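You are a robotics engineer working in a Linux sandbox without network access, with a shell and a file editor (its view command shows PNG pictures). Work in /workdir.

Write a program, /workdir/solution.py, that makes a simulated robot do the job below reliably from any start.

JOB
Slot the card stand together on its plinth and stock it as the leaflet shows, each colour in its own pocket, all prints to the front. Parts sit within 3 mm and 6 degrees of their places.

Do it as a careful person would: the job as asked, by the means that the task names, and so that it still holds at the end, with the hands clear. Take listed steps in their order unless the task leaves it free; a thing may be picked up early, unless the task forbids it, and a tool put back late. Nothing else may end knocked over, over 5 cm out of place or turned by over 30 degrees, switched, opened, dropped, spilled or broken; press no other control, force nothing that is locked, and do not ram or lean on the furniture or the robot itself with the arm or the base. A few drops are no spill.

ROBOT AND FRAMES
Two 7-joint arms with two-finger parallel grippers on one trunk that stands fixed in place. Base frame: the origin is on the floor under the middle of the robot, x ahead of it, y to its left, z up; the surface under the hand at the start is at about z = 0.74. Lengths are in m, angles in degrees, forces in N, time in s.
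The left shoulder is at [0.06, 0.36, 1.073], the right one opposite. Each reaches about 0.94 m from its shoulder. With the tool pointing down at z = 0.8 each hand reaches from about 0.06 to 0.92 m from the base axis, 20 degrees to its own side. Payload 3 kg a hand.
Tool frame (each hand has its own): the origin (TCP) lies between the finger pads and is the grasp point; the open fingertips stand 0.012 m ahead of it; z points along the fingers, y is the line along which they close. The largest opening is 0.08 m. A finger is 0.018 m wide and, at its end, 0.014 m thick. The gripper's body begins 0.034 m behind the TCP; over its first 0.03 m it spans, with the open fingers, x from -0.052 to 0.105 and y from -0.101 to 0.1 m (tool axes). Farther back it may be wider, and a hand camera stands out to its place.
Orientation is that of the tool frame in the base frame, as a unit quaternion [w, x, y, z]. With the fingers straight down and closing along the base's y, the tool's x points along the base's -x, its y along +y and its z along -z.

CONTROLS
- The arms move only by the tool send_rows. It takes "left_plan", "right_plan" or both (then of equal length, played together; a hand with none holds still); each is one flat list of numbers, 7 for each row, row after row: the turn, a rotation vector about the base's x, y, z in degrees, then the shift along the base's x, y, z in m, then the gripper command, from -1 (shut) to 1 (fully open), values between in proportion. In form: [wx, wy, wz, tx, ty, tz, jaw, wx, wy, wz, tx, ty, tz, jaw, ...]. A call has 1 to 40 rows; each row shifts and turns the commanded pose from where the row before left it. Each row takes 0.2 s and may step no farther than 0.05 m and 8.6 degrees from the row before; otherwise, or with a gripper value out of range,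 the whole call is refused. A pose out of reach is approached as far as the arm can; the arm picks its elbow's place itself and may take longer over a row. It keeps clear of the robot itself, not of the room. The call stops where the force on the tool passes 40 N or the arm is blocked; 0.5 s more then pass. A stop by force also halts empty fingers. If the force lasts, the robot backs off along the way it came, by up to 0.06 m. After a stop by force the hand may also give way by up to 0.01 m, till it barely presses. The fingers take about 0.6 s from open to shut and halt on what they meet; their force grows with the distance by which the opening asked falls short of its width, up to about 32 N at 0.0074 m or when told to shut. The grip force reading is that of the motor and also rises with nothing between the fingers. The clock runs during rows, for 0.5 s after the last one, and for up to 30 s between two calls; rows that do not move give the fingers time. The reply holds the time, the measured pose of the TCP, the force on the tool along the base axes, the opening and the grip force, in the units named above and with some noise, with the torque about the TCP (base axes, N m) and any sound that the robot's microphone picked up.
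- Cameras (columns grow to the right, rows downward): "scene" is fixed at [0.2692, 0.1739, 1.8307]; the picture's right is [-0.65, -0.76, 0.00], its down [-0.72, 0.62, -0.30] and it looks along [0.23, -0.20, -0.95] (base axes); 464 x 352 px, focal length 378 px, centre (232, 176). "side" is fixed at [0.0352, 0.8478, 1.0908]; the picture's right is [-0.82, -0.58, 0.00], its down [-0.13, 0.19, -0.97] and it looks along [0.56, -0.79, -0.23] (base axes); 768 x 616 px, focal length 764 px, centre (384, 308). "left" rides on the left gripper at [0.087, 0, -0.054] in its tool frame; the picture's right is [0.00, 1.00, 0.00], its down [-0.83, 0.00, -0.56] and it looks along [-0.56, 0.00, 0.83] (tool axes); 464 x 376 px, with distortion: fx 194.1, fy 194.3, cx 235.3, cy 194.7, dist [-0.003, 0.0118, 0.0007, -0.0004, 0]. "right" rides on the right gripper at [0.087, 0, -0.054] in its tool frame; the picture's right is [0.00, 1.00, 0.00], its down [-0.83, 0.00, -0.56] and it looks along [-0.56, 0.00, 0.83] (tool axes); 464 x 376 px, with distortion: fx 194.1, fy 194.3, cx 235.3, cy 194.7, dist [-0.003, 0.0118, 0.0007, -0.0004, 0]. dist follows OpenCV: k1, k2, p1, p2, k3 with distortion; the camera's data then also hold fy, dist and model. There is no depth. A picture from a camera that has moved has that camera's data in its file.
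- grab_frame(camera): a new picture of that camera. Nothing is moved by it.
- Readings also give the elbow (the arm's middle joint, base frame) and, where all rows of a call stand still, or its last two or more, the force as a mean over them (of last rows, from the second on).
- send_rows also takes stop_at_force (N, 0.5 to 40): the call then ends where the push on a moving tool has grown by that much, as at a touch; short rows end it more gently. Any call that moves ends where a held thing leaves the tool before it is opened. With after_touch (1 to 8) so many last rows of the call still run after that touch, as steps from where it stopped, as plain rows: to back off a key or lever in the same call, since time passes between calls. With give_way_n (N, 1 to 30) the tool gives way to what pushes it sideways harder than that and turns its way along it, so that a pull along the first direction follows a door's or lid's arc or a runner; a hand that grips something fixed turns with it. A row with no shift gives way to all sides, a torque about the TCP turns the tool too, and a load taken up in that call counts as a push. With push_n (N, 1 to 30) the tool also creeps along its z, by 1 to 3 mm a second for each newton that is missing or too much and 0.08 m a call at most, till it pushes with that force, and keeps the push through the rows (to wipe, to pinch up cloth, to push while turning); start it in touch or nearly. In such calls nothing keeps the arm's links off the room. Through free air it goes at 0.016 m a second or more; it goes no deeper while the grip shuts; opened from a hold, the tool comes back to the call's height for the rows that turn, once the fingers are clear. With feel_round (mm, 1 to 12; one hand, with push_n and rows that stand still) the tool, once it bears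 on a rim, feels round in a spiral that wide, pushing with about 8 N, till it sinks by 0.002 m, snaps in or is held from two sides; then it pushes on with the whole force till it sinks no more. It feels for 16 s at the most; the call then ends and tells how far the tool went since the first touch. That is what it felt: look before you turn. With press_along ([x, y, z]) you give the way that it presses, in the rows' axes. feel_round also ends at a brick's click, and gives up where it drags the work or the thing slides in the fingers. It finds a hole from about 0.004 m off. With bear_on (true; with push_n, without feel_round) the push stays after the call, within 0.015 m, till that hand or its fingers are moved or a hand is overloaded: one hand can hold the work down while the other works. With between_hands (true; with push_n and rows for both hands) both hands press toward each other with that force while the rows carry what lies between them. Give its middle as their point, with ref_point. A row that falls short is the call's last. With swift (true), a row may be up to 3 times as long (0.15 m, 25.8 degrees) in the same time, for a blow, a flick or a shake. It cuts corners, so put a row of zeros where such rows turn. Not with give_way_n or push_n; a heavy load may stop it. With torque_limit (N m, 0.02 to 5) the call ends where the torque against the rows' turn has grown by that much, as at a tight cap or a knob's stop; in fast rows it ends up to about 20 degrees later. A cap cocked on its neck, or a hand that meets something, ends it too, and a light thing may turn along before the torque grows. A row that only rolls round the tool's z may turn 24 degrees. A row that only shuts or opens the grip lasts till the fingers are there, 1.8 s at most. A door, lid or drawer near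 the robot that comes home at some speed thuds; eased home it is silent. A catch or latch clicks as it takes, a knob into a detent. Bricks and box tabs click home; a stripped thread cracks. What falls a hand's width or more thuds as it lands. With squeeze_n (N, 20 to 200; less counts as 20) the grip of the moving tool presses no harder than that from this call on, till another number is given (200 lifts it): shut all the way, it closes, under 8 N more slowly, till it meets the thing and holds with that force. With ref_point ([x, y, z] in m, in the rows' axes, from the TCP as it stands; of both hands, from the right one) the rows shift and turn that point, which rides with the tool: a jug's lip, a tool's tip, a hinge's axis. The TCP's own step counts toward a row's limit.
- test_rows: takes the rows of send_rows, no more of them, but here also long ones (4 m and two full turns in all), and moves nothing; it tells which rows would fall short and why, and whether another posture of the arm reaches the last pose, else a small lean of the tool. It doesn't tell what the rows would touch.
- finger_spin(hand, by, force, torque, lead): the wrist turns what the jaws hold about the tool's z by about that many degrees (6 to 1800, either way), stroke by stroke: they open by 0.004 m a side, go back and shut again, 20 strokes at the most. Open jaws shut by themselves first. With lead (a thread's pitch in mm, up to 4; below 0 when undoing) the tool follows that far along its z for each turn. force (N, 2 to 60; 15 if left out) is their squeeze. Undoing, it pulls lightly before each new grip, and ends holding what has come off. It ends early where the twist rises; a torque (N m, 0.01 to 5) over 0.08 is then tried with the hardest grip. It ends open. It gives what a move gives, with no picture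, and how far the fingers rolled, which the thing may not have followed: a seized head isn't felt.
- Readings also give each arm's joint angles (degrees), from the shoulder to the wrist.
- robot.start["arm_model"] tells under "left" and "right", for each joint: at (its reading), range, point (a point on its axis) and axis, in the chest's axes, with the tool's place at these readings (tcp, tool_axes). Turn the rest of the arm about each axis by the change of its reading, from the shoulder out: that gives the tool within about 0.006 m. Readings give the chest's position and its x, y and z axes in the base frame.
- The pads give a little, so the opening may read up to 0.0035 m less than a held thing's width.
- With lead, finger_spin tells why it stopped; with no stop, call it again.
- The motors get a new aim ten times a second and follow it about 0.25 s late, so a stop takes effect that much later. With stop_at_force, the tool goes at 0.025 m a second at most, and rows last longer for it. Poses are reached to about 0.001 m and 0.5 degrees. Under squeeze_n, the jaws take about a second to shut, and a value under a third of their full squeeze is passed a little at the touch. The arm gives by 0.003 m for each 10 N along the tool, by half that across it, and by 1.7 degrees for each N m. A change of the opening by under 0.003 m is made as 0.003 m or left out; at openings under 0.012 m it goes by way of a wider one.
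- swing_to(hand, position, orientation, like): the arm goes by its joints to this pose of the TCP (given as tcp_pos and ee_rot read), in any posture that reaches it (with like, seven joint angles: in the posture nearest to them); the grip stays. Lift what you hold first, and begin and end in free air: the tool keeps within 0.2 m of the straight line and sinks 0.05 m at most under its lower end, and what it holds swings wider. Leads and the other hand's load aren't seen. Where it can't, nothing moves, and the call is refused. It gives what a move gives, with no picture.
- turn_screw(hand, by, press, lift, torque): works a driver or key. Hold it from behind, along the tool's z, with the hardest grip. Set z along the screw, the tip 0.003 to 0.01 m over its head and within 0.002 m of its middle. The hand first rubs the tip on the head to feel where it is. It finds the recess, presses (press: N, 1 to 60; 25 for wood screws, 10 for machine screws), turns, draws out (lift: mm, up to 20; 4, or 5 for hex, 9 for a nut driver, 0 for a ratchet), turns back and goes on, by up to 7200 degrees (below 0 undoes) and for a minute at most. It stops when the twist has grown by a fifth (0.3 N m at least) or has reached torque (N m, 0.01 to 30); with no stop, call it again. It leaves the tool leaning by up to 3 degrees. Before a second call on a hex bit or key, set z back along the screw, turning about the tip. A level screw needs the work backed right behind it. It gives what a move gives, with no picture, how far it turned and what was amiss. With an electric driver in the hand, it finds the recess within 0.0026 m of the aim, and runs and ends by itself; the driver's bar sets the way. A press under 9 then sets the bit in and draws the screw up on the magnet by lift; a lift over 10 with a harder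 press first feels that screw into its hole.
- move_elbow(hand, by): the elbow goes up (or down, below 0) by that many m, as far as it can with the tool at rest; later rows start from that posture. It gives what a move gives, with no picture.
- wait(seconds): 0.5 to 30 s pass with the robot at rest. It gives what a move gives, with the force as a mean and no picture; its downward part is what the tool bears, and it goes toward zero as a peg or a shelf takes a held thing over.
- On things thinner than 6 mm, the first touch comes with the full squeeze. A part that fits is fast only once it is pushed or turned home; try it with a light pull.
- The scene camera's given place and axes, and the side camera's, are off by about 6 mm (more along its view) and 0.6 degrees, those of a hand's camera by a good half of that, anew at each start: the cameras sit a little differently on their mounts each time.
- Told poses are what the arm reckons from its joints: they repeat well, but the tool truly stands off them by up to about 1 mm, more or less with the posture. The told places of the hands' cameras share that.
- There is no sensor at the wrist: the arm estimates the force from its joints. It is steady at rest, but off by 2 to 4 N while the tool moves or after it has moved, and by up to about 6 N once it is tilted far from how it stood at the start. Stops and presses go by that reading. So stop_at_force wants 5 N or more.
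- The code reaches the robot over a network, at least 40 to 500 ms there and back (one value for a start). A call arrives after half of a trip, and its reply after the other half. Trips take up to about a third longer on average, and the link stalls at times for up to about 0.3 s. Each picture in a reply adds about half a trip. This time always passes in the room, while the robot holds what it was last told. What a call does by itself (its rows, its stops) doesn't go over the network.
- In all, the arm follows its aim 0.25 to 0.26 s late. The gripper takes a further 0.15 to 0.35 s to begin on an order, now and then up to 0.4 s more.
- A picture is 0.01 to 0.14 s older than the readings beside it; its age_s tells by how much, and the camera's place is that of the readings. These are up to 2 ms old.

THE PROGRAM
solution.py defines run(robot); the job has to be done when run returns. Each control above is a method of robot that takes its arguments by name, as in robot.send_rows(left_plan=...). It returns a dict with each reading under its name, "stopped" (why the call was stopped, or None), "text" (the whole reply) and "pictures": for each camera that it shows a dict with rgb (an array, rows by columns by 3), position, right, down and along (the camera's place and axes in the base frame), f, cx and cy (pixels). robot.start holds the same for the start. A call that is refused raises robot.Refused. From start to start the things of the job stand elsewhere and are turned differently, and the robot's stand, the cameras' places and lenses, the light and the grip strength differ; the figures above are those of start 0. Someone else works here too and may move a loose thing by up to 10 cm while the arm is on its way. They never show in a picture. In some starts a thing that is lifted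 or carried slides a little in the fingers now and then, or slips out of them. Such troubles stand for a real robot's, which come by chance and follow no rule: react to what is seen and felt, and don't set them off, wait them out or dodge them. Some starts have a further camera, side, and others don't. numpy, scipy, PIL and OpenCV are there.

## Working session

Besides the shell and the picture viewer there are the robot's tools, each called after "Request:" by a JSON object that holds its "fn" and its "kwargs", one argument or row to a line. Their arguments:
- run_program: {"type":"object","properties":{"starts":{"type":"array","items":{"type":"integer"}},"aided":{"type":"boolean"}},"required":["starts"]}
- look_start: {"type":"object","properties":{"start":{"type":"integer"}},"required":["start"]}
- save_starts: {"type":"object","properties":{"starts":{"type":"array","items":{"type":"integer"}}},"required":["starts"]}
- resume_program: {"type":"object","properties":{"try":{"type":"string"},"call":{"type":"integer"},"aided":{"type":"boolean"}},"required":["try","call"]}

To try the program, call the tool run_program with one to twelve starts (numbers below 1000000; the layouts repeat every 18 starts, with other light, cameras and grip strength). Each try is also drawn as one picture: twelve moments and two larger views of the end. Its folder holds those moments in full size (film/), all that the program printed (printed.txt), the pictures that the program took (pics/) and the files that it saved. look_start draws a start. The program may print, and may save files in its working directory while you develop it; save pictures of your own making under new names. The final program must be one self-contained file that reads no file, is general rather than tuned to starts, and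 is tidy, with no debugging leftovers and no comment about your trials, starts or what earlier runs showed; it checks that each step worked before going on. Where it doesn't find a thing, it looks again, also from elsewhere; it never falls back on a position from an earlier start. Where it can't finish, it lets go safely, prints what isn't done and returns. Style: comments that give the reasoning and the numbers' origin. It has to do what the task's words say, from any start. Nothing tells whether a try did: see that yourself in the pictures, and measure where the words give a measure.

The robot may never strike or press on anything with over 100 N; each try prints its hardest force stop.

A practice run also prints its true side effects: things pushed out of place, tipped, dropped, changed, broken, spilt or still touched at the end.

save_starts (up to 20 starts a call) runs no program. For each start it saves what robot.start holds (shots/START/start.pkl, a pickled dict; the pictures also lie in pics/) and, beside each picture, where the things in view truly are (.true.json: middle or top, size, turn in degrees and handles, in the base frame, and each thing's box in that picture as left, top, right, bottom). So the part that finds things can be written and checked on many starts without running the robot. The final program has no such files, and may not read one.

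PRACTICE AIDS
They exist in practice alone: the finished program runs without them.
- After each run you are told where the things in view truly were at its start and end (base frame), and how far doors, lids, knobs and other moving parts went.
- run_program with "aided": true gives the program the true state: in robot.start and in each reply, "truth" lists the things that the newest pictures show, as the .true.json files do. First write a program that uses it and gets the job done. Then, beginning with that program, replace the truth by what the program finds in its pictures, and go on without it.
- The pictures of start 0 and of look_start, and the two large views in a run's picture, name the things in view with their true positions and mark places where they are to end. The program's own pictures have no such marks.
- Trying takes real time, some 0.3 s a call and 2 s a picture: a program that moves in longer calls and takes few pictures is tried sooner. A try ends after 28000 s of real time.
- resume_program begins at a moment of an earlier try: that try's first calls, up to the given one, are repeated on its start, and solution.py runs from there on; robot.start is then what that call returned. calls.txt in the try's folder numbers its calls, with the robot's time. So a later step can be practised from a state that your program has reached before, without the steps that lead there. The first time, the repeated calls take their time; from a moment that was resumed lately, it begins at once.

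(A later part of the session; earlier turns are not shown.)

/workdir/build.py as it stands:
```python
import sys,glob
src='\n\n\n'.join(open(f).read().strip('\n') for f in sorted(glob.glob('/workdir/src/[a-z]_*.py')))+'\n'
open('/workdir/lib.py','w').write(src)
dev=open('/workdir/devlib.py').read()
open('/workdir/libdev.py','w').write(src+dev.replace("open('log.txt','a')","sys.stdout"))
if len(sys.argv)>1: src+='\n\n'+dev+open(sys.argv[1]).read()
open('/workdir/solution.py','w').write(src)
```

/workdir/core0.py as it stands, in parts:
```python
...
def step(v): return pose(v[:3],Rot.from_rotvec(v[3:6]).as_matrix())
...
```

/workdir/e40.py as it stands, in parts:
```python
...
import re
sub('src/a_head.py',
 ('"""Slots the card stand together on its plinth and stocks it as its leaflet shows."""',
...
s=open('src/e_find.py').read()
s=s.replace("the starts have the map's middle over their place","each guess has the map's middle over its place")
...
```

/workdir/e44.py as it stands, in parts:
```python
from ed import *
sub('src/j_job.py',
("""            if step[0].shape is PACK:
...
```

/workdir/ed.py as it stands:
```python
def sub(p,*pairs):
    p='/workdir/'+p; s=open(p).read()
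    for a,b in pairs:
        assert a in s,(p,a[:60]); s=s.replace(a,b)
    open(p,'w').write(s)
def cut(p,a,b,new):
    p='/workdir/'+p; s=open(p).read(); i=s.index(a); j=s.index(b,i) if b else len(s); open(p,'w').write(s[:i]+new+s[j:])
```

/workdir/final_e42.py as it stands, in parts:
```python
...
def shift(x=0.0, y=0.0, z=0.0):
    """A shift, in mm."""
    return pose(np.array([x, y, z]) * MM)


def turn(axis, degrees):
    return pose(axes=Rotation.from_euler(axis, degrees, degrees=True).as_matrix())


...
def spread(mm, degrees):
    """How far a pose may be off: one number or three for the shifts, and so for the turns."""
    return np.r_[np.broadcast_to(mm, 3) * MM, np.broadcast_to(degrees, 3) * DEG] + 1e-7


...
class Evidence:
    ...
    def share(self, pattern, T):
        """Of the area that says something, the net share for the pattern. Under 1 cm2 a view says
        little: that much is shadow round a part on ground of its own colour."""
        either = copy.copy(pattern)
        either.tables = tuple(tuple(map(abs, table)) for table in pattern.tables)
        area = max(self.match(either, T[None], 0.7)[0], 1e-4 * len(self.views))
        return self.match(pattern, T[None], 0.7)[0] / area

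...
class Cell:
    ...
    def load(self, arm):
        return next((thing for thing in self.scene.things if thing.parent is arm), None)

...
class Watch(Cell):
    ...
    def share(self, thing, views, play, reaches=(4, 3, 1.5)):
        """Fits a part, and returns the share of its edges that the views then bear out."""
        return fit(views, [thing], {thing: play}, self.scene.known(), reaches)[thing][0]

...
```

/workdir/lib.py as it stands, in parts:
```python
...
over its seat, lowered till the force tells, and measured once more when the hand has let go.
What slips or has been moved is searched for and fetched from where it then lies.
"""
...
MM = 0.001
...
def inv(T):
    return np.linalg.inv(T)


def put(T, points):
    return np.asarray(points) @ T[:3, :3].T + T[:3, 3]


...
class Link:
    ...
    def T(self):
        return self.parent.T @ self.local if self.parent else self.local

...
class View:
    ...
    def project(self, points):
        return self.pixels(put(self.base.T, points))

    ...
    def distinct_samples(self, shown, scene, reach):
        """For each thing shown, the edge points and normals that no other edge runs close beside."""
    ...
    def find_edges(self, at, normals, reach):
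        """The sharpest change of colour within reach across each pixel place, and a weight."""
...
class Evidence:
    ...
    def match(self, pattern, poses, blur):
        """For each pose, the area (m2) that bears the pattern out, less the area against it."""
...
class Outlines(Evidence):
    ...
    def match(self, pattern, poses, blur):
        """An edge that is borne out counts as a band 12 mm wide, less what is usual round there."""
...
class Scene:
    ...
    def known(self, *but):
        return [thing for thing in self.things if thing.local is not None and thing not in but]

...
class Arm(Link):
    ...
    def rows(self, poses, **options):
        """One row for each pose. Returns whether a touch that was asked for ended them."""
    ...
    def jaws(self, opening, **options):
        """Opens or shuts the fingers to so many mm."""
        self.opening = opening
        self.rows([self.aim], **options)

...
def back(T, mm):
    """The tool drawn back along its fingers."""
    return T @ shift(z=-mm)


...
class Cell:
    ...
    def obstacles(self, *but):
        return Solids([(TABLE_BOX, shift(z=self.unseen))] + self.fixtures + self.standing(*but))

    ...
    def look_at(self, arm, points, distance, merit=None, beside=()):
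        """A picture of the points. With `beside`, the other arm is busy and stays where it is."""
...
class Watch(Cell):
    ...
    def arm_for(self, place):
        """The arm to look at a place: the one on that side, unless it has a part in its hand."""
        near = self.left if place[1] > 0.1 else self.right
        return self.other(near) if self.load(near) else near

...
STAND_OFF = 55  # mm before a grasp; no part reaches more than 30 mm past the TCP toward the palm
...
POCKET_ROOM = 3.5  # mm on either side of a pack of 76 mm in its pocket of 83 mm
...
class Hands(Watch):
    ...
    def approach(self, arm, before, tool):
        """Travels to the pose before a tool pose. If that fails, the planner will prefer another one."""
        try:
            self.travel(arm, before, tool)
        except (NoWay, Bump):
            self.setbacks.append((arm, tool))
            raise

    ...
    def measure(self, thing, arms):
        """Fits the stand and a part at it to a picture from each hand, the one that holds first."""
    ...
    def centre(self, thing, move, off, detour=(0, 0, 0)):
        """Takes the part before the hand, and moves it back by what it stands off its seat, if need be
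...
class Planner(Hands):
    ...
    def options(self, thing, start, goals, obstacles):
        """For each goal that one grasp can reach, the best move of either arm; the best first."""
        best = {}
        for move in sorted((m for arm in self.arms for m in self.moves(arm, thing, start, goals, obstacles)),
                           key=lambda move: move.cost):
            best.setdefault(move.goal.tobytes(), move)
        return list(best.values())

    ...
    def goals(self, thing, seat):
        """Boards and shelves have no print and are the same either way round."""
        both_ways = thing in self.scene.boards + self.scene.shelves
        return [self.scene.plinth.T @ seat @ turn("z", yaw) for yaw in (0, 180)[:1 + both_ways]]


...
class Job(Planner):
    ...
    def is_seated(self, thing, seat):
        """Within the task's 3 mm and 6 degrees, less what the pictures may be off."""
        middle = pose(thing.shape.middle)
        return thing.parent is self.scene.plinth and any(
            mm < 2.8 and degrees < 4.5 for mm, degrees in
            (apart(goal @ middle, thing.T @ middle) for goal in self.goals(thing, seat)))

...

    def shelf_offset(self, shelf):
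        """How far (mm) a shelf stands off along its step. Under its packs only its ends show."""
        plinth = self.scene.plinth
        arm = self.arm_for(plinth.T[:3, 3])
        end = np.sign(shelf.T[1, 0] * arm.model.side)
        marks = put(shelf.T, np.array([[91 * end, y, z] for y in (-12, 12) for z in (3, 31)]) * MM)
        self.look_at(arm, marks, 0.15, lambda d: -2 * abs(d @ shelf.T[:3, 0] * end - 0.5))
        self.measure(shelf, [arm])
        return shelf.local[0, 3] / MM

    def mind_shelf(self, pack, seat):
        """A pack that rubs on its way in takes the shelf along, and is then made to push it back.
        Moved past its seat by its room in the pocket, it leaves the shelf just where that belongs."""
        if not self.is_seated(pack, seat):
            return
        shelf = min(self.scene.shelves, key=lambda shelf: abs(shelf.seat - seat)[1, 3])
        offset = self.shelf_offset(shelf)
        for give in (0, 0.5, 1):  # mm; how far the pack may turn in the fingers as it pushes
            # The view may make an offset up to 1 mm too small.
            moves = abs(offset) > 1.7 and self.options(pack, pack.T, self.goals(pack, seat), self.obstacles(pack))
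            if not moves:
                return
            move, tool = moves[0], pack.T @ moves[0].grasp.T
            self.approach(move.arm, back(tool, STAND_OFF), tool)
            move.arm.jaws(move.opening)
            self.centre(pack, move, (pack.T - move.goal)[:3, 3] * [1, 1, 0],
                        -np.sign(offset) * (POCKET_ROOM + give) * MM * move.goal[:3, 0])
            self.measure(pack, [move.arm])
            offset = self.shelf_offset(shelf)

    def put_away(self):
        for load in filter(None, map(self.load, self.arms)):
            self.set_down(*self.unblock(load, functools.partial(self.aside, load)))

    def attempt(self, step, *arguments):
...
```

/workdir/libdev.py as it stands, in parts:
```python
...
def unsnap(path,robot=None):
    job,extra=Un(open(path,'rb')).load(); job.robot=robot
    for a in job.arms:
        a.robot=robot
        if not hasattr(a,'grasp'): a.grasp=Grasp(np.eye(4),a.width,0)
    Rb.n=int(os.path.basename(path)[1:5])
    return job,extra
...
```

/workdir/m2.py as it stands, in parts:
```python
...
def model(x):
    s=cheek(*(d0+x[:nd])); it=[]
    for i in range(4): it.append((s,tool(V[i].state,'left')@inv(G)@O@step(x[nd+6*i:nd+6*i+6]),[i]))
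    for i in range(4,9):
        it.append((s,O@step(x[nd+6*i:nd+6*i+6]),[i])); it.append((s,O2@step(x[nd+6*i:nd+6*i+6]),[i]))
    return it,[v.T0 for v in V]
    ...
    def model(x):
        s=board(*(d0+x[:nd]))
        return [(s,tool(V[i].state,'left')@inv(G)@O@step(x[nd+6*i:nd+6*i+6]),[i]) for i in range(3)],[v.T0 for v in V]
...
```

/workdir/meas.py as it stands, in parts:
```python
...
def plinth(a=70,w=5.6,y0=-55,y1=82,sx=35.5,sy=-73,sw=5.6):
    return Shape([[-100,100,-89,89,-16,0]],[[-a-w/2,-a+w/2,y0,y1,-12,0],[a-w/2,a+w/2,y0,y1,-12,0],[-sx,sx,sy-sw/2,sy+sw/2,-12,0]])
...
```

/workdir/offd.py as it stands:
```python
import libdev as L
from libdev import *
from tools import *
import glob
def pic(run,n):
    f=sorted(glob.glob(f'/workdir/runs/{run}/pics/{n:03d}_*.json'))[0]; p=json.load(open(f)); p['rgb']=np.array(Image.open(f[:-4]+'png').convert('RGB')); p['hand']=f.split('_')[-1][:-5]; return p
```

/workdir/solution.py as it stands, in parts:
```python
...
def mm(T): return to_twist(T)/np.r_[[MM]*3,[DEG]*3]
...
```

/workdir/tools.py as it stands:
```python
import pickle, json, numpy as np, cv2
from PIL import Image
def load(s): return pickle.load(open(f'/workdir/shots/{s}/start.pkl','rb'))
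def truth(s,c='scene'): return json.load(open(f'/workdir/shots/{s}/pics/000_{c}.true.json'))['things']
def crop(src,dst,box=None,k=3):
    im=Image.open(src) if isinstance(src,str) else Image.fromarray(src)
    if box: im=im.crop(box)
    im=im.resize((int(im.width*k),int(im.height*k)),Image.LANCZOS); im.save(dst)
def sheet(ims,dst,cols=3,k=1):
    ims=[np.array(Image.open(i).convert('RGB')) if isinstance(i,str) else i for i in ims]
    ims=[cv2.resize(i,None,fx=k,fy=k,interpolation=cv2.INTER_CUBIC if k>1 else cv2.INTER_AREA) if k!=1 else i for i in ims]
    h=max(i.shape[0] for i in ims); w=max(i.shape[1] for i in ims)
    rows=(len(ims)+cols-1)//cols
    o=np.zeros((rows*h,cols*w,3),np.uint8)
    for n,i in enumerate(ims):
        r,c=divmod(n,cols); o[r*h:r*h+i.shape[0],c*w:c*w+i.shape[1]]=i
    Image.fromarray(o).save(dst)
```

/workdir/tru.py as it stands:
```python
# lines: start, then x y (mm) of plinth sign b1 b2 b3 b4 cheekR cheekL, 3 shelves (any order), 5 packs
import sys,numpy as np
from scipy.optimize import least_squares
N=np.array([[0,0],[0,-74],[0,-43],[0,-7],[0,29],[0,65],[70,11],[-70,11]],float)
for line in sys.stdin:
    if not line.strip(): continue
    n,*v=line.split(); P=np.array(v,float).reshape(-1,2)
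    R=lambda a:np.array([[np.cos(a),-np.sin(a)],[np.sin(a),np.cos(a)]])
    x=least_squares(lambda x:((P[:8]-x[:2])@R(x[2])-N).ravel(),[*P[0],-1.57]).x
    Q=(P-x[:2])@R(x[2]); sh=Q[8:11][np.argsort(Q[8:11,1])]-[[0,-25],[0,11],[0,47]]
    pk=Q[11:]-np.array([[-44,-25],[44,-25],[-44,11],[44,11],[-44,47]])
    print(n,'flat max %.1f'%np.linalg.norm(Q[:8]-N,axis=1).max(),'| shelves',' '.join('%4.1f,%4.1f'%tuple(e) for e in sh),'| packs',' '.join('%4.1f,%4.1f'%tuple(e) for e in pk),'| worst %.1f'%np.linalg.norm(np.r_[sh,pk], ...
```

```bash
cd /workdir && cp final_e42.py solution.py && cat > v/t068.txt <<'EOF'
182 618 -41 544 -34 575 -37 611 -40 647 -43 683 -46 623 -111 636 28 630 -41 665 -44 593 -37 598 6 589 -82 634 1 624 -84 667 -2
157 516 65 442 65 473 65 509 65 545 65 581 65 528 -5 527 135 564 66 528 63 491 65 492 110 492 21 529 108 529 22 563 111
160 468 -22 394 -25 425 -24 461 -22 497 -21 534 -19 482 -92 477 48 516 -18 479 -24 444 -25 440 18 445 -66 477 21 480 -66 513 25
163 524 -66 450 -66 481 -66 517 -66 553 -66 589 -66 535 -136 535 4 500 -67 571 -69 536 -65 499 -23 498 -112 536 -22 535 -111 570 -25
166 472 -14 398 -17 430 -15 466 -14 501 -13 537 -11 486 -83 481 57 448 -14 520 -11 484 -14 445 30 449 -58 482 31 486 -56 518 32
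169 458 -2 385 13 416 7 451 -1 487 -9 522 -16 454 -73 484 64 469 -6 504 -15 434 3 443 47 424 -40 478 37 459 -49 514 30
EOF
python tru.py < v/t068.txt; for s in 182 157 160 163 166 169; do echo "== $s"; grep -E "FORCE|SHELFX|CENTRE.*pack|TROUBLE|MISPL" runs/068_start$s/log.txt | awk '/FORCE/{f=1} f' | sed -E 's/np.float64//g; s/ +/ /g; s/CENTRE ([a-z]+) pack/C/; s/ packs / /' | tr -d "'()" | cut -c1-110 | awk '/FORCE/{printf "\n"} {sub(/^\[[0-9]+\] /,""); printf "%s | ",$0}'; echo; done
```

```text
182 flat max 0.7 | shelves -1.3,-0.3 -0.6, 0.9 -0.8,-0.0 | packs -0.6, 0.8 -0.2,-0.3  1.2, 1.1 -1.3,-1.3  1.2,-1.7 | worst 2.1
157 flat max 0.7 | shelves -0.1,-0.1  2.0, 0.9 -0.8, 0.9 | packs -1.1, 1.0 -0.1, 0.7  1.0, 2.0 -1.0, 1.7 -1.9, 0.0 | worst 2.3
160 flat max 1.0 | shelves  2.0, 0.7  2.3,-0.3 -2.2, 0.9 | packs  2.8,-1.7 -1.0, 0.1  1.3,-0.6  0.3,-1.0 -1.3,-0.4 | worst 3.3
163 flat max 0.0 | shelves  1.0, 1.0 -1.0, 1.0  3.0, 0.0 | packs  1.0, 0.0  2.0,-1.0  0.0, 1.0  1.0,-0.0  3.0,-1.0 | worst 3.2
166 flat max 0.7 | shelves -0.6, 0.6  0.7, 0.6 -0.9, 0.7 | packs -0.7,-0.7 -0.6,-0.1 -0.3, 0.3 -1.2, 1.0  0.1, 0.3 | worst 1.6
169 flat max 0.8 | shelves -0.1, 0.3  1.3, 0.4  2.7, 0.5 | packs -1.0,-0.2  0.0,-0.4  1.3, 0.1  1.4,-0.3  0.6, 0.8 | worst 2.7
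== 182

FORCE pink pack -5 | C [-1.99 -0.5 0. ] [0. 0. 0.] | C [-1.86 0.26 0. ] [0. 0. 0.] | SHELFX shelf 1 seen -1.9 true -2.6 [pink, -44.1, -44.8] | C [-0.21 0.11 0. ] [-0.32 -3.49 -0. ] | SHELFX shelf 1 seen -0.7 true -0.5 [pink, -43.0, -44.7] | 
FORCE yellow pack -5 | SHELFX shelf 1 seen -3.1 true -3.5 [pink, -43.0, -46.8, yellow, 43.3, 43.6] | C [ 1.07 0.57 -0. ] [-0.32 -3.49 -0. ] | SHELFX shelf 1 seen -1.7 true -1.5 [pink, -43.0, -44.8, yellow, 44.0, 43.7] | 
FORCE blue pack -4 | SHELFX shelf 3 seen -1.2 true -1.9 [blue, -43.9, -43.1] | 
FORCE red pack -6 | SHELFX shelf 3 seen -2.6 true -2.9 [red, 43.1, 42.4, blue, -43.9, -45.1] | C [-0.35 0.98 0. ] [-0.32 -3.49 -0. ] | SHELFX shelf 3 seen -2.3 true -1.9 [red, 43.0, 42.4, blue, -43.9, -44.1] | C [-0.81 1.1 0. ] [-0.37 -3.98 -0. ] | SHELFX shelf 3 seen -1.8 true -0.9 [red, 43.6, 43.4, blue, -43.9, -44.1] | C [-1.24 0.48 -0. ] [-0.41 -4.48 -0.01] | SHELFX shelf 3 seen -1.7 true -0.9 [red, 43.0, 43.4, blue, -43.9, -43.2] | 
FORCE purple pack -4 | C [-0.58 -1.96 -0. ] [0. 0. 0.] | SHELFX shelf 2 seen 0.1 true 1.3 [purple, 43.6, None] | 
FORCE green pack -6 | C [ 1.27 0.77 -0. ] [0. 0. 0.] | SHELFX shelf 2 seen -3.8 true -2.7 [green, -44.9, -44.8, purple, 43.6, None] | C [0.1 0.9 0. ] [-0.31 -3.49 -0. ] | SHELFX shelf 2 seen -3.5 true -3.1 [green, -46.4, -46.1, purple, 43.6, None] | C [-1.45 2.53 0. ] [-0.36 -3.98 -0. ] | SHELFX shelf 2 seen -3.0 true -2.1 [green, -45.3, -44.0, purple, 43.6, None] | C [-1.73 1.47 0. ] [-0.4 -4.48 0. ] | SHELFX shelf 2 seen -1.4 true -0.7 [green, -44.7, -42.7, purple, 43.6, None] | MISPLACED [] | 
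== 157

FORCE pink pack -4 | C [ 1.17 1.87 -0. ] [0. 0. 0.] | SHELFX shelf 1 seen -2.7 true -3.2 [pink, -44.6, -45.2] | C [ 0.24 0.61 -0. ] [ 0.02 -3.5 -0.01] | SHELFX shelf 1 seen 0.1 true 0.8 [pink, -44.4, -45.2] | 
FORCE yellow pack -7 | C [ 0.11 1.83 -0. ] [0. 0. 0.] | SHELFX shelf 1 seen -4.4 true -4.2 [pink, -44.4, -49.2, yellow, 43.9, 43.8] | C [ 0.17 0.13 -0. ] [ 0.02 -3.5 -0.01] | SHELFX shelf 1 seen -2.3 true -1.2 [pink, -44.4, -46.3, yellow, 43.3, 42.7] | C [-0.29 0.68 -0. ] [ 0.02 -4. -0.01] | SHELFX shelf 1 seen -1.1 true -0.2 [pink, -44.4, -45.2, yellow, 44.4, 44.8] | 
FORCE blue pack 6 | C [ 0.32 -2.32 -0. ] [0. 0. 0.] | SHELFX shelf 2 seen 2.9 true 3.9 [blue, -44.1, -44.1] | C [0.52 0.09 0. ] [-0.01 3.5 0.01] | SHELFX shelf 2 seen 0.8 true 0.9 [blue, -43.9, -44.1] | 
FORCE red pack 5 | C [ 0.44 -1.91 -0. ] [0. 0. 0.] | SHELFX shelf 2 seen 3.0 true 4.0 [red, 44.3, 43.9, blue, -43.9, -41.1] | C [ 0.59 -0.27 -0. ] [-0.02 3.5 0.01] | SHELFX shelf 2 seen 1.6 true 2.0 [red, 42.7, 42.9, blue, -43.9, -43.1] | 
FORCE green pack 3 | SHELFX shelf 3 seen 3.3 true 4.0 [green, -43.2, -43.0] | C [-0.44 -0.81 0. ] [-0.01 3.5 0.01] | SHELFX shelf 3 seen 0.4 true 1.1 [green, -44.5, -44.0] | 
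FORCE purple pack -6 | SHELFX shelf 3 seen -2.4 true -1.9 [green, -44.5, -46.9, purple, 43.2, None] | C [-0.16 0.83 0. ] [ 0.02 -3.5 -0. ] | SHELFX shelf 3 seen -2.7 true -1.8 [green, -44.5, -46.9, purple, 42.1, None] | C [-0.52 1.93 -0. ] [ 0.02 -4. -0. ] | SHELFX shelf 3 seen -1.9 true -0.9 [green, -44.5, -46.9, purple, 43.3, None] | C [-0.68 0.72 -0. ] [ 0.02 -4.5 -0.01] | SHELFX shelf 3 seen -1.2 true -0.9 [green, -44.5, -45.9, purple, 43.3, None] | MISPLACED [] | 
== 160

FORCE pink pack 5 | SHELFX shelf 3 seen 3.7 true 3.9 [pink, -43.2, -43.1] | C [-0.52 -0.84 0. ] [-0.15 3.5 -0. ] | SHELFX shelf 3 seen 3.0 true -0.1 [pink, -44.6, -44.2] | C [-0.87 0.56 -0. ] [-0.18 4. 0. ] | SHELFX shelf 3 seen -0.7 true -0.1 [pink, -42.4, -43.2] | 
FORCE yellow pack 3 | SHELFX shelf 3 seen 1.0 true 1.9 [pink, -42.4, -41.2, yellow, 42.8, 43.0] | 
FORCE blue pack -3 | SHELFX shelf 2 seen -2.7 true -2.5 [blue, -44.2, -43.5] | C [ 0.97 0.25 -0. ] [ 0.15 -3.5 0. ] | SHELFX shelf 2 seen -0.3 true 0.5 [blue, -44.6, -44.6] | 
FORCE red pack 4 | SHELFX shelf 2 seen 1.2 true 2.5 [red, 43.8, 44.5, blue, -44.6, -42.5] | 
FORCE green pack -4 | SHELFX shelf 1 seen -1.6 true -0.9 [green, -45.2, -44.0] | 
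FORCE purple pack -7 | C [-0.17 4.06 0. ] [0. 0. 0.] | SHELFX shelf 1 seen -3.9 true -2.9 [green, -45.2, -46.0, purple, 43.7, None] | C [-0.08 0.31 0. ] [ 0.16 -3.5 -0. ] | SHELFX shelf 1 seen -3.1 true -2.9 [green, -45.2, -46.0, purple, 44.5, None] | C [-0.56 -0.51 0. ] [ 0.18 -4. -0. ] | SHELFX shelf 1 seen -3.8 true -1.9 [green, -45.2, -45.9, purple, 44.2, None] | C [-1.16 -0.3 0. ] [ 0.2 -4.5 0. ] | SHELFX shelf 1 seen -3.4 true -1.8 [green, -45.2, -44.9, purple, 43.5, None] | MISPLACED [] | 
== 163

FORCE yellow pack 5 | C [-1.48 -0.87 -0. ] [0. 0. 0.] | SHELFX shelf 3 seen 4.0 true 3.9 [yellow, 44.7, 44.8] | C [-0.05 -0.66 -0. ] [0.01 3.5 0.01] | SHELFX shelf 3 seen 0.2 true 0.9 [yellow, 45.1, 44.9] | 
FORCE pink pack 6 | C [-0.29 -1.97 -0. ] [0. 0. 0.] | SHELFX shelf 3 seen 2.4 true 2.9 [pink, -44.4, -44.2, yellow, 45.1, 47.8] | C [ 0.11 0.43 -0. ] [0.01 3.5 0.01] | SHELFX shelf 3 seen 0.4 true 0.9 [pink, -43.5, -43.1, yellow, 45.1, 45.9] | 
FORCE blue pack -4 | SHELFX shelf 1 seen -2.8 true -3.3 [blue, -45.2, -45.3] | C [-0.18 1.22 0. ] [-0.01 -3.5 -0. ] | SHELFX shelf 1 seen 0.5 true 0.8 [blue, -42.3, -43.3] | 
FORCE red pack -7 | C [-0.78 4.19 -0. ] [0. 0. 0.] | SHELFX shelf 1 seen -4.4 true -4.2 [red, 42.9, 43.8, blue, -42.3, -47.2] | C [-0.76 1.1 -0. ] [-0.02 -3.5 -0. ] | SHELFX shelf 1 seen -2.1 true -1.0 [red, 45.3, 45.0, blue, -42.3, -44.0] | C [ 0.01 -1.34 -0. ] [-0.02 -4. 0. ] | SHELFX shelf 1 seen -2.2 true -1.0 [red, 43.8, 44.0, blue, -42.3, -44.0] | C [ 0.03 0.2 -0. ] [-0.02 -4.5 0. ] | SHELFX shelf 1 seen -2.0 true -1.0 [red, 44.8, 45.1, blue, -42.3, -43.9] | 
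FORCE green pack -7 | C [-0.61 2.88 0. ] [0. 0. 0.] | SHELFX shelf 2 seen -3.2 true -3.1 [green, -43.7, -44.0] | C [-1.12 -0.29 0. ] [-0.02 -3.5 0.01] | SHELFX shelf 2 seen -2.7 true -1.1 [green, -43.2, -43.1] | C [-0.91 -0.76 0. ] [-0.02 -4. 0.01] | SHELFX shelf 2 seen -1.9 true -0.1 [green, -44.2, -44.1] | C [-0.3 0.17 0. ] [-0.02 -4.5 0.01] | SHELFX shelf 2 seen -0.3 true 0.9 [green, -42.9, -43.1] | 
FORCE purple pack 6 | C [-0.45 -1.7 0. ] [0. 0. 0.] | SHELFX shelf 2 seen 2.3 true 4.0 [green, -42.9, -40.0, purple, 44.1, None] | C [-0.5 -0.1 0. ] [ 0.01 3.5 -0.01] | SHELFX shelf 2 seen 1.5 true 2.9 [green, -42.9, -41.0, purple, 45.3, None] | MISPLACED [] | 
== 166

FORCE pink pack 7 | C [-0.15 -4.71 0. ] [0. 0. 0.] | SHELFX shelf 3 seen 1.6 true 2.3 [pink, -44.1, -44.7] | 
FORCE yellow pack -4 | SHELFX shelf 3 seen -4.7 true -3.5 [pink, -44.1, -50.5, yellow, 43.6, 43.5] | C [ 0.27 0.36 -0. ] [ 0.13 -3.5 0. ] | SHELFX shelf 3 seen -3.8 true -1.7 [pink, -44.1, -48.7, yellow, 43.8, 43.3] | C [-0.49 0.16 -0. ] [ 0.15 -4. 0. ] | SHELFX shelf 3 seen -2.9 true -0.7 [pink, -44.1, -47.7, yellow, 44.6, 44.3] | C [-1.03 -0.67 -0. ] [ 0.18 -4.5 0. ] | SHELFX shelf 3 seen -2.4 true -0.7 [pink, -44.1, -47.7, yellow, 43.9, 44.3] | 
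FORCE blue pack -7 | C [-0.79 5.38 -0. ] [0. 0. 0.] | SHELFX shelf 1 seen -3.9 true -3.2 [blue, -43.8, -44.2] | C [ 0.4 -0.17 0. ] [ 0.14 -3.5 0. ] | SHELFX shelf 1 seen -2.5 true -1.2 [blue, -46.3, -45.3] | C [0.78 2.29 0. ] [ 0.15 -4. 0. ] | SHELFX shelf 1 seen -0.7 true 0.8 [blue, -44.0, -44.3] | 
FORCE red pack 5 | SHELFX shelf 1 seen 2.7 true 3.8 [red, 44.5, 44.8, blue, -44.0, -41.2] | C [-0.08 -0.51 0. ] [-0.14 3.5 -0.01] | SHELFX shelf 1 seen 2.4 true 3.8 [red, 47.4, 47.8, blue, -44.0, -41.3] | C [ 0.14 -3.43 0. ] [-0.16 4. -0. ] | SHELFX shelf 1 seen 1.1 true 1.8 [red, 44.1, 44.8, blue, -44.0, -43.2] | 
FORCE green pack -4 | C [0.41 2.03 0. ] [0. 0. 0.] | SHELFX shelf 2 seen -2.5 true -1.9 [green, -44.8, -44.0] | C [0.26 0.85 0. ] [ 0.13 -3.5 0. ] | SHELFX shelf 2 seen -0.5 true 0.2 [green, -45.1, -42.8] | 
FORCE purple pack -4 | SHELFX shelf 2 seen -1.5 true -0.9 [green, -45.1, -43.9, purple, 42.8, None] | MISPLACED [pink pack] | C [-0.11 1.77 -0. ] [0. 0. 0.] | SHELFX shelf 3 seen -1.8 true -0.7 [pink, -44.8, -44.7] | C [ 0.47 0.78 -0. ] [ 0.14 -3.5 0.01] | SHELFX shelf 3 seen -1.6 true -0.7 [pink, -45.5, -44.7] | SHELFX shelf 3 seen -1.7 true -0.7 [pink, -45.5, -44.7, yellow, 43.4, 43.4] | SHELFX shelf 1 seen -0.2 true 0.8 [red, 43.0, 42.9, blue, -43.0, -44.2] | SHELFX shelf 2 seen -1.9 true -0.8 [green, -44.6, -43.8, purple, 44.5, None] | C [ 0.37 -0.45 0. ] [ 0.13 -3.5 0.01] | SHELFX shelf 2 seen -2.0 true -0.8 [green, -44.6, -43.8, purple, 44.3, None] | C [ 0.54 -0.3 0. ] [ 0.15 -4. 0.01] | SHELFX shelf 2 seen -2.0 true -0.8 [green, -44.6, -43.8, purple, 44.5, None] | C [ 0.47 -0.51 0. ] [ 0.17 -4.5 0.01] | SHELFX shelf 2 seen -2.2 true -0.9 [green, -44.6, -43.8, purple, 44.6, None] | 
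== 169

FORCE pink pack 6 | C [ 1.43 -0.35 -0. ] [0. 0. 0.] | SHELFX shelf 3 seen 2.5 true 2.6 [pink, -44.6, -44.4] | C [ 0.55 0.45 -0. ] [ 0.74 3.42 -0. ] | SHELFX shelf 3 seen 0.1 true -0.3 [pink, -44.5, -44.2] | TROUBLE in pick : stopped in row 4 right hand: the held thing left the tool | 
FORCE yellow pack -6 | C [ 0.2 2.73 -0. ] [0. 0. 0.] | SHELFX shelf 3 seen -4.2 true -3.4 [pink, -44.5, -48.3, yellow, 43.6, 43.9] | C [ 0.33 0.35 -0. ] [-0.74 -3.42 0. ] | SHELFX shelf 3 seen -0.8 true -0.3 [pink, -44.5, -45.2, yellow, 44.7, 44.9] | 
FORCE blue pack 3 | SHELFX shelf 1 seen 4.5 true 4.1 [blue, -43.0, -42.8] | C [-0.25 -0.98 -0. ] [ 0.74 3.42 -0. ] | SHELFX shelf 1 seen 0.1 true 0.2 [blue, -43.9, -43.7] | 
FORCE red pack 6 | C [-0.33 -1.69 0. ] [0. 0. 0.] | SHELFX shelf 1 seen 3.0 true 4.5 [red, 44.8, 45.3, blue, -43.9, -40.3] | C [-0.05 -0.83 0. ] [ 0.74 3.42 -0.01] | SHELFX shelf 1 seen 1.9 true 2.4 [red, 45.0, 45.4, blue, -43.9, -41.5] | C [-0.4 -0.98 0. ] [ 0.84 3.91 -0.01] | SHELFX shelf 1 seen 0.7 true 1.4 [red, 45.4, 45.6, blue, -43.9, -42.5] | 
FORCE green pack 5 | SHELFX shelf 2 seen 4.2 true 4.9 [green, -43.1, -42.1] | C [-0.72 -0.78 0. ] [ 0.74 3.42 -0.01] | SHELFX shelf 2 seen 0.6 true 1.8 [green, -45.2, -44.2] | 
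FORCE purple pack 7 | C [-0.63 -2.55 0. ] [0. 0. 0.] | C [ 0.37 -1.5 0. ] [0. 0. 0.] | SHELFX shelf 2 seen 3.7 true 4.9 [green, -45.2, -41.1, purple, 44.6, None] | C [ 0.89 -0.81 0. ] [ 0.75 3.42 -0.01] | SHELFX shelf 2 seen 1.8 true 2.7 [green, -45.2, -42.3, purple, 44.5, None] | C [ 0.06 -0.53 0. ] [ 0.85 3.91 -0.01] | SHELFX shelf 2 seen 1.4 true 2.7 [green, -45.2, -43.4, purple, 43.9, None] | MISPLACED [] | 
```

```bash
cd /workdir && cat > t43.py <<'EOF'
from offd import *
import re
L.note=lambda *a:None
D=[]
for d in sorted(glob.glob('/workdir/runs/068_start*')):
    for l in open(d+'/log.txt'):
        m=re.match(r'\[(\d+)\]\s+SHELFX (shelf \d) seen (\S+) true (\S+)',l)
        if m and m[4]!='None': D.append((f"{d}/s{int(m[1]):04d}_m_{m[2].replace(' ','')}.pkl",m[2],float(m[3]),float(m[4])))
pickle.dump(D,open('/workdir/data/shelfx.pkl','wb'))
import collections
R=collections.defaultdict(list); rows=[]
for f,name,seen,true in D:
    job,V=unsnap(f); S=job.scene; sh=next(s for s in S.shelves if s.name==name); v=V[0]
    n=sum(p.parent is S.plinth and abs(p.local[1,3]-sh.local[1,3])<.01 for p in S.packs)
    eye=put(inv(S.plinth.T),v.eye)*1e3; rows.append((seen-true,n,sh.local[1,3]*1e3,*eye))
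    flip=np.sign(sh.local[0,0]); L0=sh.seat.copy(); L0[0,3]=true*MM; sh.local=L0
    for t,P,N in v.distinct_samples([sh],S.known(),2):
        at=v.project(put(sh.T,P)); fo,w=v.find_edges(at,N,2)
        dx=((v.project(put(sh.T,P+[MM,0,0]))-at)*N).sum(1); dz=((v.project(put(sh.T,P+[0,0,MM]))-at)*N).sum(1)
        miss=((fo-at)*N).sum(1)
        for p,m,a,b,ww in zip(P,miss,dx,dz,w):
            if ww>.1 and abs(a)>.4: R[(round(p[0]*1e3,1),round(p[2]*1e3) if round(p[2]*1e3) in(0,5,30,60) else -1)].append((m/a,b/a,ww))
r=np.array(rows); print(len(r),'bias',r[:,0].mean(),r[:,0].std())
for n in (1,2): print(n,r[r[:,1]==n,0].mean(),r[r[:,1]==n,0].std())
for y in (-25,11,47): k=abs(r[:,2]-y)<5; print(y,r[k,0].mean(),r[k,0].std(),r[k,3:].mean(0))
for k,v in sorted(R.items()):
    v=np.array(v)
    if len(v)>20: print(k,len(v),'x-equivalent miss med %.2f sd %.2f'%(np.median(v[:,0]),v[:,0].std()),'dz/dx %.2f'%v[:,1].mean(),'w %.2f'%v[:,2].mean())
EOF
python t43.py
```

```text
93 bias -0.717204301075269 0.7226926436499834
1 -0.4210526315789473 0.8550647543151467
2 -0.9218181818181818 0.5249037692207484
-25 -0.4758620689655172 0.9637051961637234 [185.71 -58.67 180.79]
11 -0.6433333333333332 0.5942408789558509 [199.32  -2.38 234.34]
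47 -0.9882352941176471 0.4437571579421717 [169.73  49.31 225.04]
(np.float64(-2.5), 60) 138 x-equivalent miss med 0.46 sd 1.78 dz/dx -1.93 w 0.95
(np.float64(85.5), 30) 733 x-equivalent miss med 0.33 sd 0.45 dz/dx -0.78 w 0.97
(np.float64(90.5), -1) 277 x-equivalent miss med 0.17 sd 1.52 dz/dx 0.00 w 0.88
(np.float64(90.5), 0) 572 x-equivalent miss med -0.40 sd 0.43 dz/dx -0.59 w 0.89
(np.float64(90.5), 5) 28 x-equivalent miss med 0.32 sd 0.67 dz/dx -0.00 w 0.98
(np.float64(90.5), 30) 759 x-equivalent miss med -0.02 sd 0.47 dz/dx -0.74 w 0.87
```

```bash
cd /workdir && cmp solution.py final_e42.py && cat > t44.py <<'EOF'
from offd import *
L.note=lambda *a:None
D=pickle.load(open('/workdir/data/shelfx.pkl','rb')); rows=[]
for f,name,seen,true in D:
    job,V=unsnap(f); S=job.scene; sh=next(s for s in S.shelves if s.name==name)
    n=sum(p.parent is S.plinth and abs(p.local[1,3]-sh.local[1,3])<.01 for p in S.packs)
    pitch=mm(sh.local)[4] if sh.local[0,0]>0 else mm(sh.local@turn('z',180))[4]
    x0=sh.local[0,3]/MM; out=[]
    for play,re in ((spread((5,.4,.05),.05),(4,3,1.5)),(spread((5,.4,.05),.05),(2,1.5,1.5))):
        sh.local=shift(x0)@sh.seat; s=job.share(sh,V,play,re); out+=[sh.local[0,3]/MM-true,s]
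    rows.append((n,true,seen-true,pitch,*out))
    if abs(out[0])>1.3: print(f[14:],true,seen,np.round(out,2))
r=np.array(rows)
for n in (1,2): k=r[:,0]==n; print(n,'mean',r[k,2:].mean(0),'sd',r[k,2:].std(0))
print('min share',r[:,5].min(),r[:,7].min())
EOF
python t44.py
```

```text
1 mean [-0.42  0.38  0.01  0.9   0.06  0.9 ] sd [0.86 0.35 0.41 0.09 0.56 0.11]
2 mean [-0.92  0.65  0.03  0.91 -0.02  0.9 ] sd [0.52 0.32 0.37 0.11 0.39 0.13]
min share 0.5333333333333333 0.43243243243243246
```

```bash
cd /workdir && cat > e45.py <<'EOF'
from ed import *
cut('src/j_job.py','    def shelf_offset','    def put_away','''    def shelf_offset(self, shelf):
        """How far (mm) a shelf stands off along its step. Under its packs only its ends show."""
        arm = self.arm_for(self.scene.plinth.T[:3, 3])
        end = np.sign(shelf.T[1, 0] * arm.model.side)
        marks = put(shelf.T, np.array([[91 * end, y, z] for y in (-12, 12) for z in (3, 31)]) * MM)
        # From 30 degrees outside the upright, both the top and the foot of the end wall show.
        self.look_at(arm, marks, 0.15, lambda d: -2 * abs(d @ shelf.T[:3, 0] * end - 0.5))
        views = self.measure(shelf, [arm])
        # At one end alone a tilt would pass for a shift, but the cheeks keep a shelf level.
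        shelf.local = shift(shelf.local[0, 3] / MM) @ shelf.seat
        self.share(shelf, views, spread((5, 0.4, 0.05), 0.05))
        return shelf.local[0, 3] / MM

    def mind_shelf(self, pack, seat):
        """A pack that rubs on its way in takes the shelf along, and is then made to push it back.
        Moved past its seat by its room in the pocket, it leaves the shelf just where that belongs."""
        if not self.is_seated(pack, seat):
            return
        shelf = min(self.scene.shelves, key=lambda shelf: abs(shelf.seat - seat)[1, 3])
        offset, give = self.shelf_offset(shelf), 0
        for _ in range(4):  # until it is within half of the task's 3 mm
            moves = abs(offset) > 1.5 and self.options(pack, pack.T, self.goals(pack, seat), self.obstacles(pack))
            if not moves:
                return
            move, tool, way = moves[0], pack.T @ moves[0].grasp.T, -np.sign(offset)
            self.approach(move.arm, back(tool, STAND_OFF), tool)
            move.arm.jaws(move.opening)
            self.centre(pack, move, (pack.T - move.goal)[:3, 3] * [1, 1, 0],
                        way * (POCKET_ROOM + give) * MM * move.goal[:3, 0])
            self.measure(pack, [move.arm])
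            offset = self.shelf_offset(shelf)
            give = (give + 1) * (way * offset < 0)  # mm more after a push that fell short in the soft grip

''')
sub('src/a_head.py',("What slips or has been moved is searched","A shelf is measured again after each pack, which may have pushed it along its step.\nWhat slips or has been moved is searched"))
EOF
python e45.py && python build.py x21.py && timeout 400 python smoke.py "[9]" 2>&1 | tail -3; awk 'length>120' lib.py | wc -l
```

```text
9 ok 475 calls [] [] 106
0
```

Request:
{"fn": "resume_program", "kwargs": {
  "try": "065_start182",
  "call": 389,
  "aided": true
}}

```text
start 182: the program ran to its end; ended at 1566 s after 416 calls; force stops 0; side effects: none; picture: runs/069_start182/film.png
truly, at the start (base frame, m): card stand plinth middle [0.618, -0.04, 0.748], turned -95.0 degrees; price sign middle [0.48, 0.283, 0.77], turned -70.0 degrees; low cross board middle [0.522, 0.298, 0.777], turned -70.0 degrees; cross board middle [0.564, 0.314, 0.792], turned -70.0 degrees; cross board middle [0.607, 0.329, 0.792], turned -70.0 degrees; tall cross board middle [0.649, 0.344, 0.797], turned -70.0 degrees; stepped cheek middle [0.691, 0.359, 0.802], turned -70.0 degrees; stepped cheek middle [0.734, 0.374, 0.802], turned -70.0 degrees; pocket shelf middle [0.455, -0.375, 0.778], turned -86.0 degrees; pocket shelf middle [0.504, -0.31, 0.778], turned -90.0 degrees; pocket shelf middle [0.572, -0.337, 0.778], turned -94.0 degrees; note card pack middle [0.796, -0.441, 0.79], turned -54.0 degrees; note card pack middle [0.804, -0.347, 0.79], turned 29.0 degrees; note card pack middle [0.622, -0.366, 0.798], turned -90.0 degrees; note card pack middle [0.813, -0.219, 0.768], turned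 50.0 degrees; note card pack middle [0.678, -0.254, 0.798], turned -90.0 degrees
truly, at the end (base frame, m): card stand plinth middle [0.618, -0.041, 0.748], turned -95.0 degrees; price sign middle [0.544, -0.034, 0.767], turned -95.0 degrees; low cross board middle [0.575, -0.037, 0.787], turned -95.0 degrees; cross board middle [0.611, -0.04, 0.802], turned -96.0 degrees; cross board middle [0.647, -0.044, 0.832], turned -96.0 degrees; tall cross board middle [0.683, -0.047, 0.867], turned -96.0 degrees; stepped cheek middle [0.622, -0.112, 0.799], turned -5.0 degrees; stepped cheek middle [0.636, 0.028, 0.799], turned -5.0 degrees; pocket shelf middle [0.63, -0.041, 0.842], turned 84.0 degrees; pocket shelf middle [0.665, -0.046, 0.872], turned -96.0 degrees; pocket shelf middle [0.593, -0.04, 0.812], turned -96.0 degrees; note card pack middle [0.598, 0.005, 0.837], turned -97.0 degrees; note card pack middle [0.589, -0.083, 0.837], turned -97.0 degrees; note card pack middle [0.633, 0.003, 0.867], turned -96.0 degrees; note card pack middle [0.625, -0.085, 0.867], turned -95.0 degrees; note card pack middle [0.669, -0.001, 0.897], turned -97.0 degrees
built
```

```bash
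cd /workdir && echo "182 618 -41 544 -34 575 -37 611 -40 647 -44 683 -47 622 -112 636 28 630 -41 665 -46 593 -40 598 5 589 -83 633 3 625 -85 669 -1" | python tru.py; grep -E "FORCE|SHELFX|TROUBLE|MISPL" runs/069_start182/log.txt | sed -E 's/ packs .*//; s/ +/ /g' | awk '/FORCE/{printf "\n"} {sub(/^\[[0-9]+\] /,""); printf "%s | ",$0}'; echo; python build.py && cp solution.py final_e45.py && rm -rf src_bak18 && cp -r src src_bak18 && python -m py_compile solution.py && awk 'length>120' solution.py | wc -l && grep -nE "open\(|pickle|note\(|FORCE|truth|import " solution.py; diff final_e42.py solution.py
```

```text
182 flat max 0.5 | shelves  1.4, 0.0 -1.1, 1.0  0.5, 0.3 | packs  0.2, 0.7  0.6, 0.2 -1.2,-0.3 -0.9, 0.2 -0.7,-0.1 | worst 1.5

FORCE pink pack -3 | SHELFX shelf 1 seen -1.5 true -1.7 | SHELFX shelf 1 seen 1.1 true 1.3 | 
FORCE yellow pack 7 | SHELFX shelf 1 seen 2.5 true 2.3 | SHELFX shelf 1 seen 1.3 true 1.5 | 
FORCE blue pack -5 | SHELFX shelf 3 seen -2.3 true -2.2 | SHELFX shelf 3 seen -0.3 true -0.1 | 
FORCE red pack -4 | SHELFX shelf 3 seen -1.3 true -1.1 | 
FORCE green pack 5 | SHELFX shelf 2 seen 3.8 true 3.5 | SHELFX shelf 2 seen 1.5 true 1.5 | 
FORCE purple pack -6 | SHELFX shelf 2 seen -2.8 true -2.3 | SHELFX shelf 2 seen -1.9 true -1.3 | SHELFX shelf 2 seen 0.3 true 0.7 | MISPLACED [] | 
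0
10:import collections
11:import contextlib
12:import copy
13:import functools
14:import itertools
16:import cv2
17:import numpy as np
18:from scipy.optimize import linprog
19:from scipy.spatial.transform import Rotation
6a7
> A shelf is measured again after each pack, which may have pushed it along its step.
1983a1985
> POCKET_ROOM = 3.5  # mm on either side of a pack of 76 mm in its pocket of 83 mm
2229c2231
<                 # A pack has 3.5 mm of room on either side, and turns in its soft grip on what it meets.
---
>                 # A pack has room on either side, and turns in its soft grip on what it meets.
2259,2261c2261,2263
<     def centre(self, thing, move, off):
<         """Takes a part again just as it was let go, and moves it back by what it stands off its seat.
<         Across the fingers the pads do about half of that by themselves."""
---
>     def centre(self, thing, move, off, detour=(0, 0, 0)):
>         """Takes the part before the hand, and moves it back by what it stands off its seat, if need be
>         by a detour. Across the fingers the pads do about half of that by themselves."""
2267c2269,2271
<         arm.line(raised(arm.aim, 5), raised(tool, 5))
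---
>         arm.line(raised(arm.aim, 5), raised(pose(detour) @ tool, 5))
>         if np.any(detour):
>             arm.line(raised(tool, 5))
2713a2718,2750
>     def shelf_offset(self, shelf):
>         """How far (mm) a shelf stands off along its step. Under its packs only its ends show."""
>         arm = self.arm_for(self.scene.plinth.T[:3, 3])
>         end = np.sign(shelf.T[1, 0] * arm.model.side)
>         marks = put(shelf.T, np.array([[91 * end, y, z] for y in (-12, 12) for z in (3, 31)]) * MM)
>         # From 30 degrees outside the upright, both the top and the foot of the end wall show.
>         self.look_at(arm, marks, 0.15, lambda d: -2 * abs(d @ shelf.T[:3, 0] * end - 0.5))
>         views = self.measure(shelf, [arm])
>         # At one end alone a tilt would pass for a shift, but the cheeks keep a shelf level.
>         shelf.local = shift(shelf.local[0, 3] / MM) @ shelf.seat
>         self.share(shelf, views, spread((5, 0.4, 0.05), 0.05))
>         return shelf.local[0, 3] / MM
> 
>     def mind_shelf(self, pack, seat):
>         """A pack that rubs on its way in takes the shelf along, and is then made to push it back.
>         Moved past its seat by its room in the pocket, it leaves the shelf just where that belongs."""
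>         if not self.is_seated(pack, seat):
>             return
>         shelf = min(self.scene.shelves, key=lambda shelf: abs(shelf.seat - seat)[1, 3])
>         offset, give = self.shelf_offset(shelf), 0
>         for _ in range(4):  # until it is within half of the task's 3 mm
>             moves = abs(offset) > 1.5 and self.options(pack, pack.T, self.goals(pack, seat), self.obstacles(pack))
>             if not moves:
>                 return
>             move, tool, way = moves[0], pack.T @ moves[0].grasp.T, -np.sign(offset)
>             self.approach(move.arm, back(tool, STAND_OFF), tool)
>             move.arm.jaws(move.opening)
>             self.centre(pack, move, (pack.T - move.goal)[:3, 3] * [1, 1, 0],
>                         way * (POCKET_ROOM + give) * MM * move.goal[:3, 0])
>             self.measure(pack, [move.arm])
>             offset = self.shelf_offset(shelf)
>             give = (give + 1) * (way * offset < 0)  # mm more after a push that fell short in the soft grip
> 
2731a2769,2770
>                 if thing.shape is PACK:
>                     self.attempt(self.mind_shelf, thing, seat)
```

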